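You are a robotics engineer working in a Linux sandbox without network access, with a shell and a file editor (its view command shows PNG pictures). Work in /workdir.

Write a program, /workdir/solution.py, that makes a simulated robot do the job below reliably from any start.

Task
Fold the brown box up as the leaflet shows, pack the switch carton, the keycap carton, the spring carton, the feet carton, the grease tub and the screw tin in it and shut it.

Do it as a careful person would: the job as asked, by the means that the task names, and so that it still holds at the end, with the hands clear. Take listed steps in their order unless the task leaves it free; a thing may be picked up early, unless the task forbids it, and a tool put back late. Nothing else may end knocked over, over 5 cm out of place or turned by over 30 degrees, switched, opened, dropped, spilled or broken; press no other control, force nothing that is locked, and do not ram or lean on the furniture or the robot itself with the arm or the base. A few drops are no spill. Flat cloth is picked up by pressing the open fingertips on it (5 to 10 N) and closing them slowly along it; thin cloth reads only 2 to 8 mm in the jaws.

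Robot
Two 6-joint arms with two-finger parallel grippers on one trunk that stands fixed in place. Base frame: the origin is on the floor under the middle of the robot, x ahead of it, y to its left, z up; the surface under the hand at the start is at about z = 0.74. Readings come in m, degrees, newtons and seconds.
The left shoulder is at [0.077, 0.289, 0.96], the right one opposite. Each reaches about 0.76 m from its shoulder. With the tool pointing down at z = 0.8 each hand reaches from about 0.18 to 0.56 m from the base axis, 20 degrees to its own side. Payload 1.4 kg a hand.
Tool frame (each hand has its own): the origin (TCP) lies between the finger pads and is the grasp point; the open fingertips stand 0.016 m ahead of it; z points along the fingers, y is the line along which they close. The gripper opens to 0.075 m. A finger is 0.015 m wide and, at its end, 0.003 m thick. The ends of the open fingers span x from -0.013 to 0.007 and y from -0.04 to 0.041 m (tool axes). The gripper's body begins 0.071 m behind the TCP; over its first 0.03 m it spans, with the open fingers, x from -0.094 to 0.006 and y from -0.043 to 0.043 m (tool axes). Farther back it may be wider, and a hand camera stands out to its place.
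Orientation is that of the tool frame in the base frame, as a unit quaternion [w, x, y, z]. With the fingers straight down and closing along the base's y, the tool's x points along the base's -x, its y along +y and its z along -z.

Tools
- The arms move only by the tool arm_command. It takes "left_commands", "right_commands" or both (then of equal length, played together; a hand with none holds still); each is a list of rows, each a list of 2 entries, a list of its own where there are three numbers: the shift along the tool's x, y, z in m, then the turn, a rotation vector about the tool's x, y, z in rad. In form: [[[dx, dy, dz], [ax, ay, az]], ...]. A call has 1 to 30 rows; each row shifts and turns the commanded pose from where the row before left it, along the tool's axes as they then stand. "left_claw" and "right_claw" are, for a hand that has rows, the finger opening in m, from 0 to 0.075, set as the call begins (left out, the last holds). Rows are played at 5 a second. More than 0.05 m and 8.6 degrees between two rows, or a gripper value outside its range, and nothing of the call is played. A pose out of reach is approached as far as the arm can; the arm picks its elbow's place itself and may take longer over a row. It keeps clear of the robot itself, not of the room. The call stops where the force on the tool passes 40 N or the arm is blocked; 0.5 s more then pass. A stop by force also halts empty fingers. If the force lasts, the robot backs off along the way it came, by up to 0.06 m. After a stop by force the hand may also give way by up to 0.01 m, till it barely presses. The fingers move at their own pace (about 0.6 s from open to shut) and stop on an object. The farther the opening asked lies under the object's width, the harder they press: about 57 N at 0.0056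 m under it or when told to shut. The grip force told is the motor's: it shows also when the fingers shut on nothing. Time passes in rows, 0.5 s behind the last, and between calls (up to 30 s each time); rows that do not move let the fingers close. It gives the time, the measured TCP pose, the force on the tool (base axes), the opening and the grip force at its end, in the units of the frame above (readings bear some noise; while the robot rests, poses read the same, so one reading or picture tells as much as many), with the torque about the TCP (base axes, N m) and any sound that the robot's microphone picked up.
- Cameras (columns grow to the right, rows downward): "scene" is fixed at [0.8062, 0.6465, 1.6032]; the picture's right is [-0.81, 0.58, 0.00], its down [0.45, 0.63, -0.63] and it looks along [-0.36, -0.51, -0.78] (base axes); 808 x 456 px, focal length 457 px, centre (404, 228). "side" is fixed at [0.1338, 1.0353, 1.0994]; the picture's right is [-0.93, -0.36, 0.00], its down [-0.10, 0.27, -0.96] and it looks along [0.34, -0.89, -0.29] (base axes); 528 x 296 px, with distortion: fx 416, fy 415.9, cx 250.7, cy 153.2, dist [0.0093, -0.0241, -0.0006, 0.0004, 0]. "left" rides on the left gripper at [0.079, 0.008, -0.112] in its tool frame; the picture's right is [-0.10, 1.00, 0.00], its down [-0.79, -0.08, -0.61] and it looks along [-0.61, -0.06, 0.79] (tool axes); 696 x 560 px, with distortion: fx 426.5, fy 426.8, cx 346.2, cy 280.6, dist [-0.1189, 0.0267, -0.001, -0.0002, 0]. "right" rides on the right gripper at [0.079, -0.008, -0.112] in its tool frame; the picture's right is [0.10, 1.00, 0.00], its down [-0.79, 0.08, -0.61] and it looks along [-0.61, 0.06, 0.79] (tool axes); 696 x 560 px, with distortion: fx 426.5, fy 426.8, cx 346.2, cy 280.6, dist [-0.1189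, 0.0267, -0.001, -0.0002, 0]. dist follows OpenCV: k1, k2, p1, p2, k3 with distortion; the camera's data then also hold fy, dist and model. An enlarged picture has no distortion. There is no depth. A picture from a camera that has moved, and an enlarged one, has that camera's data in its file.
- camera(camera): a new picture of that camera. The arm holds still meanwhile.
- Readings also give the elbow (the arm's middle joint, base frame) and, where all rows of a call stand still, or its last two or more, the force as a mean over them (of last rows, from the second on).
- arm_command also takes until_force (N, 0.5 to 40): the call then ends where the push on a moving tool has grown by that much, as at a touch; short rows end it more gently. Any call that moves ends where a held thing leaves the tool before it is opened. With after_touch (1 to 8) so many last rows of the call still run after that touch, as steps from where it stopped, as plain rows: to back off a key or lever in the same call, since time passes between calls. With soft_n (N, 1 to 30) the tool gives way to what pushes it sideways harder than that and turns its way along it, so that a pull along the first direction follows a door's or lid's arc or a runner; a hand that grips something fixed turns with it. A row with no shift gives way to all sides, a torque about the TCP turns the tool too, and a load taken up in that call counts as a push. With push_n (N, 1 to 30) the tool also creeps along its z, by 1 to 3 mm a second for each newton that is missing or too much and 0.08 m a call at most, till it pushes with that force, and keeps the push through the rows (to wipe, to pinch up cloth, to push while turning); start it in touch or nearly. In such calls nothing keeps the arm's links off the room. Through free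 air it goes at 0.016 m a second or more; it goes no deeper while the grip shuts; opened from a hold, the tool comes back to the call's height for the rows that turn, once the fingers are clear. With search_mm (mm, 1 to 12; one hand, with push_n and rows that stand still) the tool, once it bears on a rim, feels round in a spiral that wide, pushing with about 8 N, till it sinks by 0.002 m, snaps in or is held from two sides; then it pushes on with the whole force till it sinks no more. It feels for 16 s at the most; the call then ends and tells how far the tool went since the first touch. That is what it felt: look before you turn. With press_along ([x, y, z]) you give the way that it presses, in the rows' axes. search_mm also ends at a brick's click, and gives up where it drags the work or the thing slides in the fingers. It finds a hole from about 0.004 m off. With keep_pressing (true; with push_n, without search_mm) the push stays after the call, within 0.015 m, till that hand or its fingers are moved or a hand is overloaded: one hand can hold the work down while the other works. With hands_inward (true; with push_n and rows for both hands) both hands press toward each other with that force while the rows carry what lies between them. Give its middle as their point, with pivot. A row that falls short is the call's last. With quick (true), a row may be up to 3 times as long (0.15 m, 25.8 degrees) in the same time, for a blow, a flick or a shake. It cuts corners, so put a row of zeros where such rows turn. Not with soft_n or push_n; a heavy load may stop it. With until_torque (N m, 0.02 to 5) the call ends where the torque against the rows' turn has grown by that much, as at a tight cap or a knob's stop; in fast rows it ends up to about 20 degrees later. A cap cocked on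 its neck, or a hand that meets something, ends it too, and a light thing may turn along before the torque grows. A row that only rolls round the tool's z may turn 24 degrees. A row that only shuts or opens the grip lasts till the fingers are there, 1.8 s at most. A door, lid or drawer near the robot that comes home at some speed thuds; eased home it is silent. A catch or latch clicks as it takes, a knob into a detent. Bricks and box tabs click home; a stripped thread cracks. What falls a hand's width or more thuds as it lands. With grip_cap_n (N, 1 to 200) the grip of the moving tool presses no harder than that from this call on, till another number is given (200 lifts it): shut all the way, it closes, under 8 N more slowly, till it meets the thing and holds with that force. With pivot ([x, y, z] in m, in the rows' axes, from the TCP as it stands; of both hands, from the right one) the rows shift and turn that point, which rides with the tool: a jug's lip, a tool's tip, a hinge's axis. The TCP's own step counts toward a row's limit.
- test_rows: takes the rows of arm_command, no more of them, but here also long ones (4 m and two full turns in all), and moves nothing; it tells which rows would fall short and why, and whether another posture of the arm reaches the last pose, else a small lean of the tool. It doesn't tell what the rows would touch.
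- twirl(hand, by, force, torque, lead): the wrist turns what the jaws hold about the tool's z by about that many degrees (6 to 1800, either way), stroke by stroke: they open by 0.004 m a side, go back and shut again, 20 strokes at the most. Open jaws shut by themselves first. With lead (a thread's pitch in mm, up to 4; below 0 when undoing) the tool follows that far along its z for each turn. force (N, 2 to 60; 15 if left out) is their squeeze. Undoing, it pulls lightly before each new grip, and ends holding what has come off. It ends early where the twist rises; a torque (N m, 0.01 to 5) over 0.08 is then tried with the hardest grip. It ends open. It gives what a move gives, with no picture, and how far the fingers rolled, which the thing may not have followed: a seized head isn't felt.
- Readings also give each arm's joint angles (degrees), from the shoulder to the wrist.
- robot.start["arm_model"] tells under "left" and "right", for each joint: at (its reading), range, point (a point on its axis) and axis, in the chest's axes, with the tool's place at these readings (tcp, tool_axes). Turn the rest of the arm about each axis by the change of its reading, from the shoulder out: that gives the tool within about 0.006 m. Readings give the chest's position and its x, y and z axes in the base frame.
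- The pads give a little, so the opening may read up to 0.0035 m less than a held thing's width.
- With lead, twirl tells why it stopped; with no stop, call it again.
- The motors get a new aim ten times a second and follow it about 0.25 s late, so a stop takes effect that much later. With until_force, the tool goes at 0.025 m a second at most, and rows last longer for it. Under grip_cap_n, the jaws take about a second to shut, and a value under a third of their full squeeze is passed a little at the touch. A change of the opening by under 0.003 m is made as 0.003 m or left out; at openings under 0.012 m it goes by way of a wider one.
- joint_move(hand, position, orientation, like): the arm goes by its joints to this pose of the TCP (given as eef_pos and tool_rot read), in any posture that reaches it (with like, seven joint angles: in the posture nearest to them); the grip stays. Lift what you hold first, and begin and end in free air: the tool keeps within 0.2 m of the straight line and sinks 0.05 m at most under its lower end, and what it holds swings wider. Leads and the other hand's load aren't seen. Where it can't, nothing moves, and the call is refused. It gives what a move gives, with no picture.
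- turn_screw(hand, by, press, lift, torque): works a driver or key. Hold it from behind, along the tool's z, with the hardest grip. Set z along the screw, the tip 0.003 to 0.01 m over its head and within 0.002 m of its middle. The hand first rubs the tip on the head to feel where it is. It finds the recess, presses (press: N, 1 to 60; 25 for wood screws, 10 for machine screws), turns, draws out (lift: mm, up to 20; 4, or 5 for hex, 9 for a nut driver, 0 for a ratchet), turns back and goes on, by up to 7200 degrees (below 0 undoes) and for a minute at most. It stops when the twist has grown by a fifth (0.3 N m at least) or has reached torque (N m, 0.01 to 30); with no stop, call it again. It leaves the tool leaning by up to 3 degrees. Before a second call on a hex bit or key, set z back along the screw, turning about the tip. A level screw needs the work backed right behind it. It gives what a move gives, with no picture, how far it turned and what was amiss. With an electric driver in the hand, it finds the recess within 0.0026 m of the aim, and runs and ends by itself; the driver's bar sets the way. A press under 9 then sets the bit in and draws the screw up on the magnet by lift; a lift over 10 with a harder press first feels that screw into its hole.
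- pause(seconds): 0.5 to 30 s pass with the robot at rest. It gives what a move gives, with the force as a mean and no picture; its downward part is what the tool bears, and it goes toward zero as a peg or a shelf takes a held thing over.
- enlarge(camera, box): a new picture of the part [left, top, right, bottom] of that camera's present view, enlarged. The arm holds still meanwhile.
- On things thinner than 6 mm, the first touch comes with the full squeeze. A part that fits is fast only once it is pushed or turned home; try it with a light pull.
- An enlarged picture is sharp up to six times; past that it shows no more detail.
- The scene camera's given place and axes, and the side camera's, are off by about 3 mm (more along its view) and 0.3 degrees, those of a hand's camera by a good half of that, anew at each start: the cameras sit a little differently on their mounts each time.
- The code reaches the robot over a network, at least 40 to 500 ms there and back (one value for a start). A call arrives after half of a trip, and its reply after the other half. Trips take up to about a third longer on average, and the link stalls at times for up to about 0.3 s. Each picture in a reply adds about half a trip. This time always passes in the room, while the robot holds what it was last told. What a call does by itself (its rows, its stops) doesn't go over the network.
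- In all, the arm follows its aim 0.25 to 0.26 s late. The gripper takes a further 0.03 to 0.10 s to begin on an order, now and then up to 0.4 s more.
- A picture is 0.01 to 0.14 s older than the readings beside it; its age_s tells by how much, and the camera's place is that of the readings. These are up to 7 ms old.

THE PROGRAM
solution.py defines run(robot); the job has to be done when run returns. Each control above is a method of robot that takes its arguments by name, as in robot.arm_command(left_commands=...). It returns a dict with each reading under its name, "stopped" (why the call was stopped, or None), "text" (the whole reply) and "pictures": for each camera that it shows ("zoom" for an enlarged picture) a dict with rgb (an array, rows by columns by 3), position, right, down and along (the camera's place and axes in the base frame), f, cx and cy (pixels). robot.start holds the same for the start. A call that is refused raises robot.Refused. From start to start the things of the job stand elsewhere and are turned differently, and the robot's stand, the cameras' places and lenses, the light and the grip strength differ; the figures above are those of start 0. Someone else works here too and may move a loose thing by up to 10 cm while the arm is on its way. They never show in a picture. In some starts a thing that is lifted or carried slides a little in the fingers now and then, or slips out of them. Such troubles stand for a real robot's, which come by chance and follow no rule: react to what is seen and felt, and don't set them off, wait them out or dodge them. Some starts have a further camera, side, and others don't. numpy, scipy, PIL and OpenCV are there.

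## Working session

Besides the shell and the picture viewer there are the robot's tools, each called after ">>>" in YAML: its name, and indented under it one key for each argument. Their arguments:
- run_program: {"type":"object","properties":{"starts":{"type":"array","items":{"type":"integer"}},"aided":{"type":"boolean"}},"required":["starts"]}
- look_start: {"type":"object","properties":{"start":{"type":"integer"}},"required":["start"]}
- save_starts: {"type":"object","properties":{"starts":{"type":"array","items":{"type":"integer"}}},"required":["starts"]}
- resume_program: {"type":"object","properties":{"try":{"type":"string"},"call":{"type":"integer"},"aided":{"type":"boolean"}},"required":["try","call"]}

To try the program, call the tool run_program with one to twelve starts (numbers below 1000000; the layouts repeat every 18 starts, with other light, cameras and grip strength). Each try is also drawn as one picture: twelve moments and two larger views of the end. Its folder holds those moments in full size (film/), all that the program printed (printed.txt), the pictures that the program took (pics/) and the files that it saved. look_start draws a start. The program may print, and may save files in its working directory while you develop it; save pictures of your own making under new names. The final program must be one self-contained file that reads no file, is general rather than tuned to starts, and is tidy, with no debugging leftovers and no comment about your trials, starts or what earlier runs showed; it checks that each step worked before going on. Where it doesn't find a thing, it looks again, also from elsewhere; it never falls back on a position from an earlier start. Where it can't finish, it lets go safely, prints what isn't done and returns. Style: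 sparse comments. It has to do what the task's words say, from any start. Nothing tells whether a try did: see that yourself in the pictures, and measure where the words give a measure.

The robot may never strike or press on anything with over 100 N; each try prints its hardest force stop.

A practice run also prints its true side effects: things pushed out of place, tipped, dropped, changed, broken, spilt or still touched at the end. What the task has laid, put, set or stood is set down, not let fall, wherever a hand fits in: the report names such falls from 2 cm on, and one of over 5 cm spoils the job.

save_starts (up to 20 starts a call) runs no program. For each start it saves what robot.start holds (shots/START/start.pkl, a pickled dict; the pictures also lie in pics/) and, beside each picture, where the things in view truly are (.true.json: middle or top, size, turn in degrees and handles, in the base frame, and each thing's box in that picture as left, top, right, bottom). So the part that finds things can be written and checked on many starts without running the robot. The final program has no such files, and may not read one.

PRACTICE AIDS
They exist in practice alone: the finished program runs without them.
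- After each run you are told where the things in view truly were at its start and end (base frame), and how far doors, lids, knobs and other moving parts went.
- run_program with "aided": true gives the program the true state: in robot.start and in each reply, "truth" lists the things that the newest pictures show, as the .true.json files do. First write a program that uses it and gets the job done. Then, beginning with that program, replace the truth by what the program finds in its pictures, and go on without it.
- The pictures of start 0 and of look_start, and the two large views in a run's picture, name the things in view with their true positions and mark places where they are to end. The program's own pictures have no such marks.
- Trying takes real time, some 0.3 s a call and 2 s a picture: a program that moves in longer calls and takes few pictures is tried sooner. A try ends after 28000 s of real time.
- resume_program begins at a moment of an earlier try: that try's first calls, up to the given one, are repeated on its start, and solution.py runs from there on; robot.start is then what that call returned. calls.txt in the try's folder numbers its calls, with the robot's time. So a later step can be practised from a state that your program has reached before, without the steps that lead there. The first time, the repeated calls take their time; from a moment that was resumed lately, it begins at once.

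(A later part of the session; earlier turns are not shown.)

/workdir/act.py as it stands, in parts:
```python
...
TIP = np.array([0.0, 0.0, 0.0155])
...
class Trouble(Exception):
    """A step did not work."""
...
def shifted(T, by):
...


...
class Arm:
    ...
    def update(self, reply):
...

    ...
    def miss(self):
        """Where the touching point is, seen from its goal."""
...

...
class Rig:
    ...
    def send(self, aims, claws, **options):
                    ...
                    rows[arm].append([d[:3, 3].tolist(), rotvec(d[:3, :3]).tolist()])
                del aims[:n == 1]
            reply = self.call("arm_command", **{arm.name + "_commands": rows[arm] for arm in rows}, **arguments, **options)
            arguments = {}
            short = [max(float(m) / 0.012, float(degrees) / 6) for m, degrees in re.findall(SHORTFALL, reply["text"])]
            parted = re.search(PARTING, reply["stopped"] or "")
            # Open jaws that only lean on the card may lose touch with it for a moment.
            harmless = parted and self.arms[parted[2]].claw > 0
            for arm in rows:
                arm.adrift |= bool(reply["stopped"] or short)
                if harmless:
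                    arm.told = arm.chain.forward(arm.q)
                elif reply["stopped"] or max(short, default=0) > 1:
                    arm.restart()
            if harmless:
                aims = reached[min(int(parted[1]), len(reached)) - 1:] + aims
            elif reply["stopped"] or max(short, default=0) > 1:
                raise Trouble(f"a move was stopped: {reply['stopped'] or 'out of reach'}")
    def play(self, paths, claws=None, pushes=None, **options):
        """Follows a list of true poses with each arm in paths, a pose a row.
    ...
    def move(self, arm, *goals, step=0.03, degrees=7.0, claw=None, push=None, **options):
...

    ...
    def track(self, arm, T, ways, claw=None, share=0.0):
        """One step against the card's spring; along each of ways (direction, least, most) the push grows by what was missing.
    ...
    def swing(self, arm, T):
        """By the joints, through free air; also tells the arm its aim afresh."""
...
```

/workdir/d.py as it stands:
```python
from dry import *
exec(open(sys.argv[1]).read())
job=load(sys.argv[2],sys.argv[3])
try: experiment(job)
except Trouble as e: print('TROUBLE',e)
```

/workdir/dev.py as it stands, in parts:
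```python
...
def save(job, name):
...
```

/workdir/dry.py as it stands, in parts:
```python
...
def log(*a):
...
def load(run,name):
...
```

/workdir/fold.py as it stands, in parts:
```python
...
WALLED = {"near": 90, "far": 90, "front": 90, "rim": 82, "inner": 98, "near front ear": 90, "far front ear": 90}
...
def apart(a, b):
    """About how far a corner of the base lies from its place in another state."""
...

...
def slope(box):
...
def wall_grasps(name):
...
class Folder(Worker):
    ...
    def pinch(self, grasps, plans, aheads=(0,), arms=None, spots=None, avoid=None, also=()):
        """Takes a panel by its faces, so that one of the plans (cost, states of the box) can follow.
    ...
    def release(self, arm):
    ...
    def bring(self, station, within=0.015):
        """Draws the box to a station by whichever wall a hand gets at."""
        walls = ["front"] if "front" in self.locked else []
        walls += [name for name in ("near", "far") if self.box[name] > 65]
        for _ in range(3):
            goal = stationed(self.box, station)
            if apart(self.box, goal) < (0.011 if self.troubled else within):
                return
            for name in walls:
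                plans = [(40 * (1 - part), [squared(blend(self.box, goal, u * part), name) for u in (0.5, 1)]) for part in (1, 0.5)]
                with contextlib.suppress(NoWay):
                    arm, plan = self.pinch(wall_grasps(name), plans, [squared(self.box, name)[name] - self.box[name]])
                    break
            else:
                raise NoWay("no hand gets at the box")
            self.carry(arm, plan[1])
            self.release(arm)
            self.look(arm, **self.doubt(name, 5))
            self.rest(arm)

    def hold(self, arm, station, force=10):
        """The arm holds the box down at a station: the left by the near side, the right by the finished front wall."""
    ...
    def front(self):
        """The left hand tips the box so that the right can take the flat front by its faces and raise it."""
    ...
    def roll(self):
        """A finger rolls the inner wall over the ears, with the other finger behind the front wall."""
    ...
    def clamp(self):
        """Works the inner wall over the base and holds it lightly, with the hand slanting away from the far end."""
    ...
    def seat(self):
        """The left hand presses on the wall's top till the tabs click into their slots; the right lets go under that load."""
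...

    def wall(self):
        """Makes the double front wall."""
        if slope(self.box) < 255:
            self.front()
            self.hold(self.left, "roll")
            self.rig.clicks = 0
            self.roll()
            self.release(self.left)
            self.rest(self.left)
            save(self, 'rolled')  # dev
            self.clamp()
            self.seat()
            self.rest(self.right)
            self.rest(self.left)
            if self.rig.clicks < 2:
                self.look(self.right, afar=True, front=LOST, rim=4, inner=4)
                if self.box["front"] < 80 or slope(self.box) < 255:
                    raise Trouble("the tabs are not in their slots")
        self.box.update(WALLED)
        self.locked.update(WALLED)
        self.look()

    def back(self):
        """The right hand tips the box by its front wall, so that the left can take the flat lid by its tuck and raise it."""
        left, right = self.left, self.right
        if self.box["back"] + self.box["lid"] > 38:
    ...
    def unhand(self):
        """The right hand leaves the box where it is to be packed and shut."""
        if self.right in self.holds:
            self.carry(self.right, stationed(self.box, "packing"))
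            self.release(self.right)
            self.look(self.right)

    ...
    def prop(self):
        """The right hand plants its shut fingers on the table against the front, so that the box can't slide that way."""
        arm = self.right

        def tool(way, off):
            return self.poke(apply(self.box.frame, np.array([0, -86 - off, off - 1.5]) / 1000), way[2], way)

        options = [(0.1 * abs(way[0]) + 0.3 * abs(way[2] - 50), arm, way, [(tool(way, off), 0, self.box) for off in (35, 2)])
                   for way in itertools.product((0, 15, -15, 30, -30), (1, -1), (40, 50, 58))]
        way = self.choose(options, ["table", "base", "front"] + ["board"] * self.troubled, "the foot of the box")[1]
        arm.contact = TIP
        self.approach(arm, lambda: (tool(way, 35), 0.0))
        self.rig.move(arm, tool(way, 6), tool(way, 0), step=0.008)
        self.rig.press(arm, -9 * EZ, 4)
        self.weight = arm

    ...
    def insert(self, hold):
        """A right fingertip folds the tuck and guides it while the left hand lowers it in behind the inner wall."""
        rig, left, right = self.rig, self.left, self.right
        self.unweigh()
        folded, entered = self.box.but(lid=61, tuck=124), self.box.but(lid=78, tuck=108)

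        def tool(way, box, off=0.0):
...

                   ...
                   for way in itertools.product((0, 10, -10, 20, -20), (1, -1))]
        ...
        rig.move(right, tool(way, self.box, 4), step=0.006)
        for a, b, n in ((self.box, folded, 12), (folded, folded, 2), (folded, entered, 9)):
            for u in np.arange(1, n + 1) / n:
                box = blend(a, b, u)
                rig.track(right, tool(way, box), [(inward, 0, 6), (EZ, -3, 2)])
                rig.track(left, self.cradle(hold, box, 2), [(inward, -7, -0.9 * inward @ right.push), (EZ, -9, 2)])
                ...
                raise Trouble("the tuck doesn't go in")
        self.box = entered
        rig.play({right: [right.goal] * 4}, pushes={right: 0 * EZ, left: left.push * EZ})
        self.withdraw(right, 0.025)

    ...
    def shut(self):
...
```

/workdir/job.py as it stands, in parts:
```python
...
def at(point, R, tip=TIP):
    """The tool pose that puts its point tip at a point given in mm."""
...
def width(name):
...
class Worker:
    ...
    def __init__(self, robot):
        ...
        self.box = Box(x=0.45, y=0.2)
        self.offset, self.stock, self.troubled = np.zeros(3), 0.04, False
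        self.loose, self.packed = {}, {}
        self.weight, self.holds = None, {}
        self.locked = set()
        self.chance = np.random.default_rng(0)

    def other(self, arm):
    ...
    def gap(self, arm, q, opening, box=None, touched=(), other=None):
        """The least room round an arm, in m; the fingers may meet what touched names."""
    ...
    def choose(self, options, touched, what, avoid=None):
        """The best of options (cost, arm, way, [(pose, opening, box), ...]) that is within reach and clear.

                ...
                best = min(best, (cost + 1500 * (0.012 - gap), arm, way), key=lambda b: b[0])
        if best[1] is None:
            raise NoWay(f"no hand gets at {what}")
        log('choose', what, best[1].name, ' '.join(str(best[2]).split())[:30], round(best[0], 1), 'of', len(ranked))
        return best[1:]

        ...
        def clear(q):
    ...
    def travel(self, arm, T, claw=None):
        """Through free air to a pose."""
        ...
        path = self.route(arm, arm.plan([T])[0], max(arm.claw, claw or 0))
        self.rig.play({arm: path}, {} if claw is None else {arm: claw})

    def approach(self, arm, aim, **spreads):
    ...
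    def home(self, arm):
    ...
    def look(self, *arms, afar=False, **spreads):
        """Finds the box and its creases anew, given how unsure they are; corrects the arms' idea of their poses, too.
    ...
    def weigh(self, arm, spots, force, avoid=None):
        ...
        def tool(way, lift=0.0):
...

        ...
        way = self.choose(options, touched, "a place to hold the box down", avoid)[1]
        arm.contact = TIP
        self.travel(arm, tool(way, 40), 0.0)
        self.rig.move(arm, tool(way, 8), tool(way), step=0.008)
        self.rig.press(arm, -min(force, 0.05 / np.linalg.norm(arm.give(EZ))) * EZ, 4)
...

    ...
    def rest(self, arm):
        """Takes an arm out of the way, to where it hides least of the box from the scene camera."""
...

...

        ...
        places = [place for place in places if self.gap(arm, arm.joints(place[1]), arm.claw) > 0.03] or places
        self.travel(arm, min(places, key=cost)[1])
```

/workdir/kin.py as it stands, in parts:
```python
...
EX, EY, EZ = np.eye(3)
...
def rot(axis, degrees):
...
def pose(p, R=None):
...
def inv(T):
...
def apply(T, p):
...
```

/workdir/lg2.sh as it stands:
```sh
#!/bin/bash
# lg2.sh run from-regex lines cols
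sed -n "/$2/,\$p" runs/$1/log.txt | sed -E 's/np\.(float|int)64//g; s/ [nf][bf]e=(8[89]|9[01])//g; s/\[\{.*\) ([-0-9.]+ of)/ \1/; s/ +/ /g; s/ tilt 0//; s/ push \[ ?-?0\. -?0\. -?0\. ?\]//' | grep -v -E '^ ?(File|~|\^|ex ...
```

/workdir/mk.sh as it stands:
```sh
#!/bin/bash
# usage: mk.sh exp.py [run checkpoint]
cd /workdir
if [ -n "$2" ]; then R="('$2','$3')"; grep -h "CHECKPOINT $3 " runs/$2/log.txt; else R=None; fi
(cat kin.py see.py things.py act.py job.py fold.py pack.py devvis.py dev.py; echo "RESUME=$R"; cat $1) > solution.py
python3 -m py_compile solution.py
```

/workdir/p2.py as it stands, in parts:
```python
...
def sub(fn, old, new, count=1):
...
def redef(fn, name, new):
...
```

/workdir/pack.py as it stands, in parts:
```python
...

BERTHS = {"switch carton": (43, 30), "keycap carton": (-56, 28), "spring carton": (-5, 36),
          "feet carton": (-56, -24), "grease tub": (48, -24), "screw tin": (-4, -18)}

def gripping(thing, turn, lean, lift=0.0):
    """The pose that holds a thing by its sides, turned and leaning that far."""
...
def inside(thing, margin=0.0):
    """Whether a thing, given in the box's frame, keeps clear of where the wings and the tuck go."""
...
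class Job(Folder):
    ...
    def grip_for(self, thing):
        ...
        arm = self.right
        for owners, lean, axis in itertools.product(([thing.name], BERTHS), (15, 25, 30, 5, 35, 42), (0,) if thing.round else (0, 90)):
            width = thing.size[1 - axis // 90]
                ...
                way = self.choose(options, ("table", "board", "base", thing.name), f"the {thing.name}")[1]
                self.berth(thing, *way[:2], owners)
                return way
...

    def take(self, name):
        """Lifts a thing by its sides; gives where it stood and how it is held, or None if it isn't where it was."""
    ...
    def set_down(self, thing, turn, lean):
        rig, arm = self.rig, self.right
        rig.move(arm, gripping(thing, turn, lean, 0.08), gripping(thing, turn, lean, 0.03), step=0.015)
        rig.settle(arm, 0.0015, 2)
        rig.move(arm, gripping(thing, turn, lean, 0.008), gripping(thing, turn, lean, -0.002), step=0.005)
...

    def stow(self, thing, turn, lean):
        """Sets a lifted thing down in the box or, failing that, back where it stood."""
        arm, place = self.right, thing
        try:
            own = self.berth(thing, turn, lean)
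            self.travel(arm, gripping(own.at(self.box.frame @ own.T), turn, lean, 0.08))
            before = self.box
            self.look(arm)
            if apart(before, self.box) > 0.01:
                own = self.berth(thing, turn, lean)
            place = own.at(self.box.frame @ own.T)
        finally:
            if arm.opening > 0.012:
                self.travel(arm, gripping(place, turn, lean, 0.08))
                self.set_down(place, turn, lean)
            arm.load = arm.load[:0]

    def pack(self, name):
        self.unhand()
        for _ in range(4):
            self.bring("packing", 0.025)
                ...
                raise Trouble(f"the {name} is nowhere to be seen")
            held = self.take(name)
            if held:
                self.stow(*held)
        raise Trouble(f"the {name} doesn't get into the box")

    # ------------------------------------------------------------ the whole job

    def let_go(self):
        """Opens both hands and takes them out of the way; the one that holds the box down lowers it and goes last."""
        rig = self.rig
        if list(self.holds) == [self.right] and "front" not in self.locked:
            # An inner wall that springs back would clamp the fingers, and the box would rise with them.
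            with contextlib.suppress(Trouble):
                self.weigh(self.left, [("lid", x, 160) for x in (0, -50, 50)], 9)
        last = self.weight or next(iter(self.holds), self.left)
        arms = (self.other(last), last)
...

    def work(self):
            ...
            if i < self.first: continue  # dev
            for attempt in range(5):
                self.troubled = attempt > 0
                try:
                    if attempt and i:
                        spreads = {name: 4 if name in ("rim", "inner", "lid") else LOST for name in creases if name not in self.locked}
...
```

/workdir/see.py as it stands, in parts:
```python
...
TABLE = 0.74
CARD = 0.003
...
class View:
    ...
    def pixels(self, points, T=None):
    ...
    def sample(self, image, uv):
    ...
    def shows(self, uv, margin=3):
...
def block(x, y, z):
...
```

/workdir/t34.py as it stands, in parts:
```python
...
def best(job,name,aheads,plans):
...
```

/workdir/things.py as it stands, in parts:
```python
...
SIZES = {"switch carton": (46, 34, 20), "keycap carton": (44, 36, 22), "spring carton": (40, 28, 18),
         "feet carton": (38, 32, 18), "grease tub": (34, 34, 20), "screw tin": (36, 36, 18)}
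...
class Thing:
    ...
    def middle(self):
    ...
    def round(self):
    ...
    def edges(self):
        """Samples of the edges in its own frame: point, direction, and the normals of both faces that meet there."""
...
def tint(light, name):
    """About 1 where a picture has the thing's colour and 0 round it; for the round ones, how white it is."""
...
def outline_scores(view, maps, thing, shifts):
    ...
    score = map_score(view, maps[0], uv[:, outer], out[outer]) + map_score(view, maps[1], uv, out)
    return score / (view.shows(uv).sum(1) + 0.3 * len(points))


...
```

View /workdir/tmp.png

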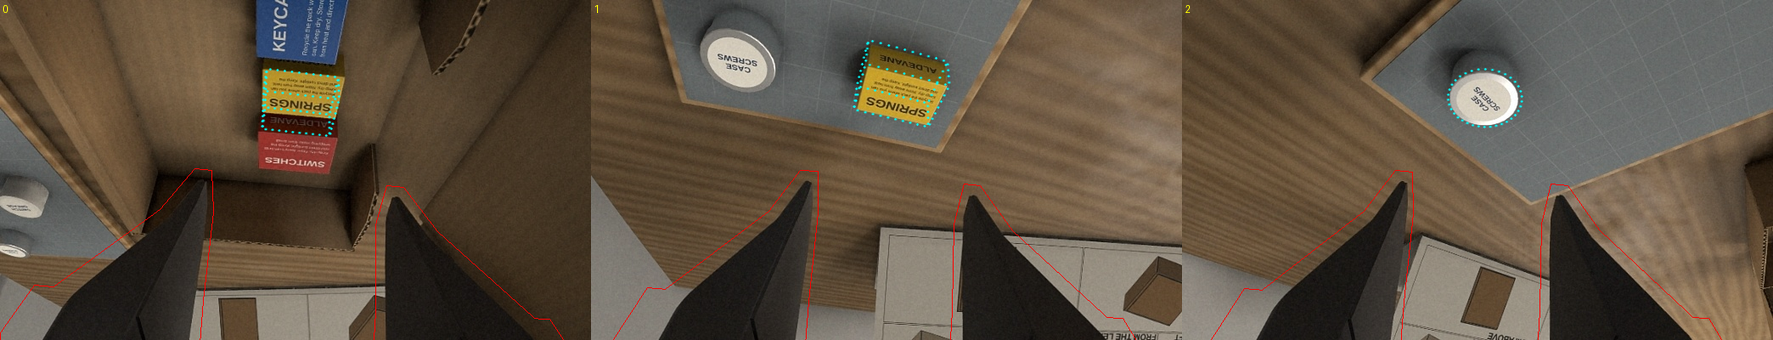

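```bash
cd /workdir && for r in 084_start29 080_start10 084_start30; do echo == $r; ./lg2.sh $r "near side's edge" 20 170; done; grep -h -B4 -A7 "was missed" runs/078_start7/log.txt runs/084_start32/log.txt | cut -c1-170 | grep -v "left tip"
```

```text
== 084_start29
choose the near side's edge left (-30, 0, -1, 72, 140) -51.6 of 577
look 48 0.83/266 0.79/114 [-0.6 -1. 0.4] err -12.2 -0.7 -0.3 near=0/0
 in [-3.7 1.2] out [ 59. -19.2] open 66.0 grip 1.3 F [-2.8 -0.1 13. ]
 in [-0.6 1.3] out [ 49.9 -14.2] open 52.8 grip 14.1 F [-4.5 -3.7 15.3]
[0] shut | x 0.3948 y 0.1979 yaw 4.7 z 0.741 near=2
 in [1.8 1.7] out [50.7 6.1] open 49.1 grip 4.3 F [-3.4 -0.5 10.8]
[1] 95 | x 0.3953 y 0.1978 yaw 4.6 z 0.741 near=25
 TEXT 61 stopped in row 8 (left hand): the held thing left the tool; the commanded pose is now the measured one
TROUBLE raising the sides a move was stopped: stopped in row 8 (left hand): the held thing left the tool; the commanded pose is now the measured one
[2] trouble | x 0.3974 y 0.1991 yaw 4.7 z 0.742 near=19
 left tip [-126.7 28.3 18. ] lag [0. 0. 0.] F [ 0.4 -0.2 0.3] open 43.6 grip 0.1
 right tip [-128.3 -413.8 191.7] lag [1.1 0.5 1. ] F [ 0.3 -0. -0.1] open 75.0 grip 0.1
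choose a place to look from left [[-0.2531 0.8884 0.383 0.27 ] -2.6 of 355
choose a place to look from right [[-0.1228 -0.9848 0.1228 0.3 ] -8.3 of 371
look 76 0.87/369 0.87/248 0.79/367 [-1.2 -0.9 1.6] err -11.9 -0.6 -0.2 near=18/19 far=-0/?
choose the near side's edge left (-15, 0, -1, 66, 140) -51.9 of 749
look 79 0.83/273 0.81/117 [-0.8 -0.5 0.6] err -12.3 -0.6 -0.4 near=19/19
 in [-4.1 1.5] out [ 56.3 -25.2] open 66.0 grip 0.5 F [-7.6 -2.4 17.5]
 in [-4.4 1.9] out [ 30.7 -13.8] open 38.5 grip 4.0 F [-0.1 1.8 10.4]
[3] shut | x 0.4014 y 0.2004 yaw 4.7 z 0.741 near=22
== 080_start10
choose the near side's edge left (0, 10, -1, 72, 136) -49.1 of 255
look 46 0.76/347 0.78/96 [ 0.2 -1.2 0.4] err -17.9 -3.0 0.0 near=-0/0
 in [-1.4 3.3] out [ 61.7 -16.5] open 66.1 grip 1.2 F [-1.5 0.4 12.3]
 in [1.9 3.5] out [ 49. -11.1] open 49.3 grip 22.3 F [-3.5 -0.7 11.3]
[0] shut | x 0.3894 y 0.2218 yaw 21.1 z 0.741 near=1
 in [1.2 4.1] out [50.7 7.5] open 49.6 grip 7.1 F [-4.1 -1.1 10. ]
[1] 93 | x 0.3894 y 0.2218 yaw 21.1 z 0.741 near=23
 TEXT 57 stopped in row 8 (left hand): the held thing left the tool; the commanded pose is now the measured one
TROUBLE raising the sides a move was stopped: stopped in row 8 (left hand): the held thing left the tool; the commanded pose is now the measured one
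[2] trouble | x 0.3888 y 0.2230 yaw 21.0 z 0.742 near=18
 left tip [-126.8 6.5 19.7] lag [0. 0. 0.] F [ 0.3 -1.3 0.2] open 46.4 grip 0.1
 right tip [-250.5 -388. 188.5] lag [-1.8 0. -1. ] F [1.2 0.6 0.5] open 75.0 grip 0.0
choose a place to look from left [[-0.433 0.866 0.25 0.27 ]
 [ 0.75 -4.7 of 358
choose a place to look from right [[-0.1228 -0.9848 0.1228 0.3 ]
 [-0. -9.5 of 375
look 72 0.78/369 0.77/258 0.81/368 [-0.5 0.5 0.7] err -18.2 -3.0 0.0 near=15/? far=-1/?
choose the near side's edge left (15, 0, -1, 72, 140) -47.8 of 344
look 75 0.74/347 0.75/119 [-0.4 -0.8 1. ] err -18.2 -3.2 -0.0 near=17/18
 in [-1.7 2.7] out [ 59.5 -16.8] open 64.2 grip 1.0 F [-3.8 -1. 14.3]
== 084_start30
choose the near side's edge left (45, 20, 1, 72, 140) -47.6 of 633
look 53 0.88/164 0.78/117 [0.3 0.6 1.4] err 8.5 -1.3 -0.2 near=0/0
 in [-1.6 1.6] out [ 61.8 -18.7] open 66.6 grip 0.4 F [-1.6 2.5 13.1]
 in [1.5 1. ] out [ 49.3 -13.8] open 50.0 grip 7.7 F [-1. 0.7 7.6]
[0] shut | x 0.3947 y 0.2005 yaw -1.0 z 0.742 
 in [0.5 3.5] out [50.1 7.8] open 49.8 grip 6.8 F [-2.5 0.2 10.5]
[1] 95 | x 0.3948 y 0.2006 yaw -0.9 z 0.741 near=23
 in [0.2 7.2] out [40.8 28.8] open 46.0 grip 18.6 F [ 0. 1.5 14.2]
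[2] 117 | x 0.3949 y 0.2006 yaw -0.9 z 0.741 near=47
 in [-3.2 8.6] out [26.3 44.4] open 46.4 grip 7.8 F [-0.6 0.9 12.6]
[3] 140 | x 0.3949 y 0.2006 yaw -0.9 z 0.741 near=69
look 75 0.90/163 0.49/68 [ 1.2 -0.1 0.6] err 8.9 -1.5 -0.2 near=31/31
choose the near panel left ((33, 0, 30, -1), 40, [{'x': n 24.7 of 310
look 79 0.87/163 0.74/159 [-0.3 -1.5 1.7] err 8.8 -1.3 -0.3 near=31/31
 left tip [-97.2 -2.6 41.6] lag [14.9 -2.6 10.3] F [-1.3 0.8 3.9] open 1.8 grip 53.2
 left tip [-92.7 -5.3 45.4] lag [ 8.8 -5.3 4.4] push [-2. 1.5 1.5] F [ 1.5 -0.2 4.2] open 1.8 grip 53.5
[4] near 150 | x 0.3786 y 0.2124 yaw 22.5 z 0.741 near=142 nbe=-10 nfe=-10 far=1
 left tip [-64.6 -3.7 33.5] lag [ 1.4 -3.7 13. ] F [-3. 1.1 5.2] open 2.8 grip 52.8
look 101 0.88/118 0.76/146 [-0.3 -0.5 1.4] err 8.8 -0.9 -0.2 near=88/88 nfe=-12/-13 nbe=-14/-13
CHECKPOINT near call 101
choose the screw tin right (75, 15, np.float64(0.06)) -5.3 of 30
choose a place for the screw tin right <<run_path>.Thing object at 0x7fa9b52065 -1.1 of 140
things 724 screw tin  scr L 1.19 [-11, -1, 0]
     right tip [ 178.  -259.    15.7] lag [0.5 0.8 0.1] push [0. 0. 0.] F [ 0.1  0.4 -0.3] open 0.0 grip 0.0
TROUBLE packing the screw tin the screw tin was missed
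[25] trouble | x 0.3970 y 0.0979 yaw -5.1 z 0.741 tilt 0 tuck=64 ffe=90 near wing=87 front=90 rim=88 inner=91 far=89
     right tip [ 178.  -259.    15.7] lag [0.5 0.8 0.1] push [0. 0. 0.] F [ 0.1  0.4 -0.3] open 0.0 grip 0.0
look 740 0.62/183  err -13.5 1.3 0.8 rim=82/88 inner=98/91
things 742   swi P 1.09 [-13, 3, -2] 1 key P 1.07 [-11, -1, -2] -1 spr P 0.91 [6, -1, -2] 2 fee P 1.07 [-9, -2, -2] -0 gre P 1.27 [-13, 1, -2] scr L 1.24 [-14, -1, 0]
choose the screw tin right (0, 15, np.float64(0.06)) -6.2 of 30
choose a place for the screw tin right <<run_path>.Thing object at 0x7fa9b52055 -1.1 of 139
--
choose the screw tin right (75, 15, np.float64(0.06)) -1.8 of 18
choose a place for the screw tin right <<run_path>.Thing object at 0x 1.0 of 141
things 707 screw tin  scr L 1.22 [-1, 2, 0]
     right tip [ 199.5 -247.2    9.3] lag [ 2.3 -0.7 -6.2] push [0. 0. 0.] F [-1.2 -0.9  0.3] open 0.0 grip 0.2
TROUBLE packing the screw tin the screw tin was missed
[22] trouble | x 0.3842 y 0.1039 yaw -5.0 z 0.741 tilt 0 tuck=62 ffe=90 near wing=88 front=90 rim=86 inner=93 far=89
     right tip [ 199.5 -247.2    9.3] lag [ 2.3 -0.7 -6.2] push [0. 0. 0.] F [-1.2 -0.9  0.3] open 0.0 grip 0.2
look 725 0.51/219  err -1.4 5.0 0.2 rim=82/86 inner=98/93
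things 727   swi P 1.07 [-1, 8, -2] -2 key P 1.06 [0, 3, -2] 0 spr P 1.10 [1, 3, -1] 2 fee P 1.03 [-1, 5, -2] 3 gre P 1.27 [0, 6, -2] scr L 1.24 [-6, 3, 0]
choose the screw tin right (0, 15, np.float64(0.06)) -3.6 of 20
choose a place for the screw tin right <<run_path>.Thing object at 0x 1.4 of 137
```

```bash
cd /workdir && python3 - <<'EOF'
import pickle
for run,ns in (('078_start7',(724,742)),('084_start32',(707,727)),('084_start29',(607,626))):
    for n in ns:
        d=pickle.load(open(f'runs/{run}/things{n}.pkl','rb'))
        print(run,n,[(t['name'][:6],t['centre'],t.get('yaw')) for t in d['truth'] if t['name'] in ('screw tin','keycap carton')])
EOF
```

```text
078_start7 724 [('keycap', [0.348, 0.131, 0.754], 176.0), ('screw ', [0.552, -0.172, 0.761], -83.0)]
078_start7 742 [('keycap', [0.348, 0.131, 0.754], 176.0), ('screw ', [0.487, -0.141, 0.761], -82.0)]
084_start32 707 [('keycap', [0.336, 0.137, 0.754], 175.0), ('screw ', [0.559, -0.157, 0.761], -78.0)]
084_start32 727 [('keycap', [0.336, 0.137, 0.754], 175.0), ('screw ', [0.536, -0.09, 0.761], -82.0)]
084_start29 607 [('keycap', [0.454, -0.192, 0.763], -85.0), ('screw ', [0.549, -0.184, 0.761], -85.0)]
084_start29 626 [('keycap', [0.502, -0.159, 0.763], -81.0), ('screw ', [0.549, -0.184, 0.761], -85.0)]
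```

```bash
cd /workdir && cat > ed3.py <<'EOF'
from p2 import *
# colour check
sub('things.py','''    return score / (view.shows(uv).sum(1) + 0.3 * len(points))
''','''    top = view.pixels(apply(thing.T, block((-0.42, 0.42), (-0.42, 0, 0.42), (0.5,)) * thing.size) + shifts[:, None])
    coloured = np.where(view.shows(top), tint(view.sample(view.light, top), thing.name) > 0.4, 1).mean(1)
    return score / (view.shows(uv).sum(1) + 0.3 * len(points)) * (0.5 + 0.5 * coloured)
''')
# a parted load
sub('act.py','''            for arm in rows:
                arm.adrift |=''','''            if parted and not harmless:
                self.arms[parted[2]].load = np.zeros((0, 3))
            for arm in rows:
                arm.adrift |=''')
# parking
sub('job.py','''        self.weight, self.holds = None, {}
''','''        self.weight, self.holds = None, {}
        self.inward = set()
''')
sub('job.py','''        if best[1] is None:
            raise NoWay''','''        if best[1] is None:
            if self.make_room():
                return self.choose(options, touched, what, avoid)
            raise NoWay''')
sub('job.py','''        self.rig.play({arm: path}, {} if claw is None else {arm: claw})
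''','''        self.inward.discard(arm.name)
        self.rig.play({arm: path}, {} if claw is None else {arm: claw})

    def make_room(self):
        """Sends home the arms that rest in front of the trunk, and tells whether there were any."""
        arms = [self.rig.arms[name] for name in sorted(self.inward)]
        for arm in arms:
            self.travel(arm, self.home(arm))
        return bool(arms)
''')
sub('job.py','''        self.travel(arm, min(places, key=cost)[1])''','''        more, T = min(places, key=cost)
        self.travel(arm, T)
        if more > 0.1:
            self.inward.add(arm.name)''')
sub('job.py','self.offset, self.stock, self.troubled = np.zeros(3), 0.04, False','self.offset, self.stock, self.attempt = np.zeros(3), 0.04, 0')
sub('fold.py','0.011 if self.troubled else within','0.011 if self.attempt else within')
sub('fold.py','["board"] * self.troubled','["board"] * self.attempt')
sub('pack.py','''            for attempt in range(5):
                self.troubled = attempt > 0
                try:
                    if attempt and i:''','''            for self.attempt in range(6):
                try:
                    if self.attempt and i:''')
sub('fold.py','''        """The right hand leaves the box where it is to be packed and shut."""
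''','''        """The right hand leaves the box where it is to be packed and shut."""
        self.make_room()
''')
redef('fold.py','wall','''    def wall(self):
        """Makes the double front wall."""
        rig = self.rig
        if slope(self.box) < 255:
            self.front()
            self.hold(self.left, "roll")
            rig.clicks = 0
            self.roll()
            self.release(self.left)
            self.rest(self.left)
            save(self, 'rolled')  # dev
        elif rig.clicks < 2 and self.attempt < 5:
            self.box.update(WALLED)
            self.pinch(wall_grasps("front"), [(0, [self.box])], arms=[self.right])
        if self.holds:
            self.clamp()
            self.seat()
            self.rest(self.right)
            self.rest(self.left)
            if rig.clicks < 2:
                raise Trouble("the tabs haven't clicked into their slots")
        self.box.update(WALLED)
        self.locked.update(WALLED)
        self.look()
''')
sub('fold.py','''rig.track(right, tool(way, box), [(inward, 0, 6), (EZ, -3, 2)])''','''rig.track(right, tool(way, box), [(inward, 0, 6), (EZ, -3, 0)])''')
sub('fold.py','''((self.box, folded, 12), (folded, folded, 2), (folded, entered, 9))''','''((self.box, folded, 12), (folded, folded, 2), (folded, entered, 9), (entered, entered, 2))''')
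sub('fold.py','''        self.box = entered
''','''        if left.miss[2] > 0.006:
            raise Trouble("the lid doesn't follow the tuck")
        self.box = entered
''')
# packing
sub('pack.py','''BERTHS = {"switch carton": (43, 30), "keycap carton": (-56, 28), "spring carton": (-5, 36),
          "feet carton": (-56, -24), "grease tub": (48, -24), "screw tin": (-4, -18)}''','''BERTHS = {"switch carton": (46, 36), "keycap carton": (-56, 36), "spring carton": (-5, 42),
          "feet carton": (-56, -28), "grease tub": (50, -28), "screw tin": (-2, -26)}''')
redef('pack.py','berth','''    def berth(self, thing, turn, lean, within=200):
        """A place in the box's frame for a thing held that way, within so many mm of its own berth."""
        arm, options, points = self.right, [], next(thing.edges()) * [1, 1, 0]
        for spot in itertools.product(range(-62, 63, 6), range(-36, 57, 6)):
            off = {name: math.dist(spot, middle) for name, middle in BERTHS.items()}
            for yaw in range(0, 360, 30 if thing.round else 90) if off[thing.name] < within else ():
                own = thing.at(pose([*np.divide(spot, 1000), (CARD + thing.size[2]) / 2], rot(EZ, yaw - turn)))
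                room = min([0.02] + [other.gap(apply(own.T, points)) for other in self.packed.values()])
                if inside(own, 0.006) and room > 0.005:
                    placed = own.at(self.box.frame @ own.T)
                    options.append((1.5 * min(off[thing.name], 25 + min(off.values())) + 1200 * (0.02 - room), arm, own,
                                    [(gripping(placed, turn, lean, lift), thing.width(turn) + 0.008, self.box) for lift in (0, 0.035, 0.08)]))
        return self.choose(options, ("table", "base", thing.name), f"a place for the {thing.name}")[1]
''')
sub('pack.py','for owners, lean, axis in itertools.product(([thing.name], BERTHS),','for within, lean, axis in itertools.product((11, 19, 200),')
sub('pack.py','self.berth(thing, *way[:2], owners)','self.berth(thing, *way[:2], within)')
sub('pack.py','''        arm.contact = TIP
        for _ in range(4):
            thing''','''        arm.contact, arm.fix = TIP, np.eye(4)
        for _ in range(4):
            thing''')
redef('pack.py','stow','''    def stow(self, thing, turn, lean):
        """Sets a lifted thing down in the box or, failing that, back where it stood."""
        arm = self.right

        def berth():
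            own = self.berth(thing, turn, lean)
            self.travel(arm, gripping(own.at(self.box.frame @ own.T), turn, lean, 0.08))
            before = self.box
            self.look(arm)
            own = self.berth(thing, turn, lean) if apart(before, self.box) > 0.01 else own
            return own.at(self.box.frame @ own.T)

        for attempt in range(4):
            try:
                return self.set_down(berth() if attempt < 2 else thing, turn, lean)
            except Trouble as trouble:
                log('TROUBLE stow', trouble)
                if attempt == 3 or not len(arm.load):
                    raise
''')
sub('pack.py','''        rig.move(arm, gripping(thing, turn, lean, 0.08), gripping(thing, turn, lean, 0.03), step=0.015)
''','''        self.travel(arm, gripping(thing, turn, lean, 0.08))
        if arm.opening < 0.012:
            arm.load = arm.load[:0]
            raise Trouble(f"the {thing.name} has slipped out of the fingers")
        rig.move(arm, gripping(thing, turn, lean, 0.03), step=0.015)
''')
sub('pack.py','''            held = self.take(name)
            if held:
                self.stow(*held)
''','''            try:
                held = self.take(name)
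            except NoWay:
                own = self.loose[name].at(inv(self.box.frame) @ self.loose[name].T)
                if (np.abs(own.middle[:2]) > (0.1, 0.07)).any():
                    raise
                self.packed[name] = own
                del self.loose[name]
                return
            if held:
                self.stow(*held)
''')
sub('pack.py','''        last = self.weight or''','''        if len(self.right.load):
            with contextlib.suppress(Trouble):
                self.lay_down(self.right)
        last = self.weight or''')
sub('pack.py','''    def let_go(self):''','''    def lay_down(self, arm):
        """Lowers what a hand carries till it meets whatever lies below."""
        if arm.adrift:
            self.rig.swing(arm, arm.now)
        while arm.miss[2] < 0.004 and apply(arm.goal, arm.load)[:, 2].min() > TABLE:
            self.rig.move(arm, shifted(arm.goal, -0.005 * EZ))

    def let_go(self):''')
EOF
python3 ed3.py && sed -n 148,151p see.py && grep -n "troubled" *.py | grep -v "^ed\|^solution" ; sed -n 80,200p dry.py; cat dr.sh all.py
```

```text
    return np.array([(a, b, c) for a in x for b in y for c in z], float)


def hand_solids(opening, grow=0.0):
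    _grip(self,arm,claw,rows,**o)
    if o.get('grip_cap_n')==20: arm.opening=JOB._w
Rig.grip=_g
_init=Worker.__init__
def _i(self,r):
    global JOB; JOB=self; _init(self,r)
Worker.__init__=_i
SHOTS=[]; Rig.picture=lambda *a: type('V',(),dict(rgb=0))
#!/bin/bash
# usage: dr.sh last first_seed n
cd /workdir; h=$(( $3 / 2 ))
OMP_NUM_THREADS=1 timeout 570 python3 t36.py $1 $(seq $2 $(( $2 + h - 1 ))) > o1.txt 2>&1 &
OMP_NUM_THREADS=1 timeout 570 python3 t36.py $1 $(seq $(( $2 + h )) $(( $2 + $3 - 1 ))) > o2.txt 2>&1; wait
grep -hv "^Trouble\|^The box" o1.txt o2.txt | sed "s/'//g; s/ carton//g" | cut -c1-260
def experiment(job):
    job.work()
    snap(job,'end',size=0.4)
```

```bash
cd /workdir && cat > e94.py <<'EOF'
QUIET=True
def experiment(job):
    job.packed.clear()
    tr=pickle.load(open(sorted(glob.glob(f'runs/{sys.argv[2]}/things*.pkl'))[0],'rb'))['truth']
    for t in tr:
        if t['name'] in SIZES: job.loose[t['name']]=Thing(t['name'],pose(np.array(t['centre'])-job.offset,rot(EZ,t['yaw'])))
    out=[]
    t0=time.time()
    for n in SIZES:
        job.pack(n); o=job.packed[n]
        pts=apply(o.T,next(o.edges())*[1,1,0])
        out.append(f"{n[:3]} {(1000*o.middle[:2]).round().astype(int).tolist()} g{1000*min([0.099]+[p.gap(pts) for p in job.packed.values() if p is not o]):.0f}")
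    print(sys.argv[2],' '.join(out),round(time.time()-t0),'s')
import glob
EOF
export OMP_NUM_THREADS=1; ls runs/*/ck_6.pkl | grep "07[89]\|08" | cut -d/ -f2 | xargs -P2 -I{} sh -c 'python3 d.py e94.py {} 6 2>&1 | tail -3 | cut -c1-200'
```

```text
      route right 35 rows, direct 14 0.9 s
      route right 2 rows, direct 1 0.0 s
078_start4 swi [40, 30] g99 key [-56, 36] g61 spr [-8, 30] g16 fee [-56, -24] g22 gre [46, -30] g20 scr [-2, -24] g13 11 s
      route right 20 rows, direct 14 0.6 s
      route right 2 rows, direct 1 0.0 s
078_start6 swi [40, 30] g99 key [-56, 36] g61 spr [-8, 30] g16 fee [-56, -24] g22 gre [46, -30] g20 scr [-2, -24] g13 11 s
      route right 19 rows, direct 17 0.7 s
      route right 2 rows, direct 1 0.0 s
080_start10 swi [40, 30] g99 key [-56, 36] g61 spr [-8, 42] g16 fee [-56, -24] g22 gre [46, -30] g20 scr [-2, -24] g13 10 s
      route right 23 rows, direct 17 0.6 s
      route right 2 rows, direct 1 0.0 s
078_start7 swi [40, 30] g99 key [-56, 36] g61 spr [-8, 42] g16 fee [-56, -24] g22 gre [46, -30] g20 scr [-2, -24] g13 10 s
      route right 31 rows, direct 16 0.9 s
      route right 2 rows, direct 1 0.0 s
080_start5 swi [40, 30] g99 key [-56, 36] g61 spr [-8, 42] g16 fee [-56, -24] g22 gre [46, -30] g20 scr [-2, -24] g13 10 s
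      route right 33 rows, direct 13 0.8 s
      route right 2 rows, direct 1 0.0 s
080_start9 swi [40, 30] g99 key [-56, 36] g61 spr [-8, 30] g16 fee [-56, -24] g22 gre [46, -30] g20 scr [-2, -24] g13 10 s
      route right 18 rows, direct 13 0.5 s
      route right 2 rows, direct 1 0.0 s
082_start8 swi [40, 30] g99 key [-56, 36] g61 spr [-8, 30] g16 fee [-56, -24] g22 gre [46, -30] g20 scr [-2, -24] g13 10 s
      route right 20 rows, direct 17 0.7 s
      route right 2 rows, direct 1 0.0 s
084_start29 swi [40, 30] g99 key [-56, 36] g61 spr [-8, 42] g16 fee [-56, -24] g22 gre [46, -30] g20 scr [-2, -24] g13 10 s
      route right 21 rows, direct 13 0.6 s
      route right 2 rows, direct 1 0.0 s
084_start30 swi [40, 30] g99 key [-56, 36] g61 spr [-8, 30] g16 fee [-56, -24] g22 gre [46, -30] g20 scr [-2, -24] g13 10 s
      route right 24 rows, direct 17 0.7 s
      route right 2 rows, direct 1 0.0 s
084_start31 swi [40, 30] g99 key [-56, 36] g61 spr [-8, 42] g16 fee [-56, -24] g22 gre [46, -30] g20 scr [-2, -24] g13 10 s
      route right 23 rows, direct 16 0.6 s
      route right 2 rows, direct 1 0.0 s
084_start32 swi [40, 30] g99 key [-56, 36] g61 spr [-8, 30] g16 fee [-56, -24] g22 gre [46, -30] g20 scr [-2, -24] g13 11 s
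```

```bash
cd /workdir && ./mk.sh all.py
```

```text
(no output)
```

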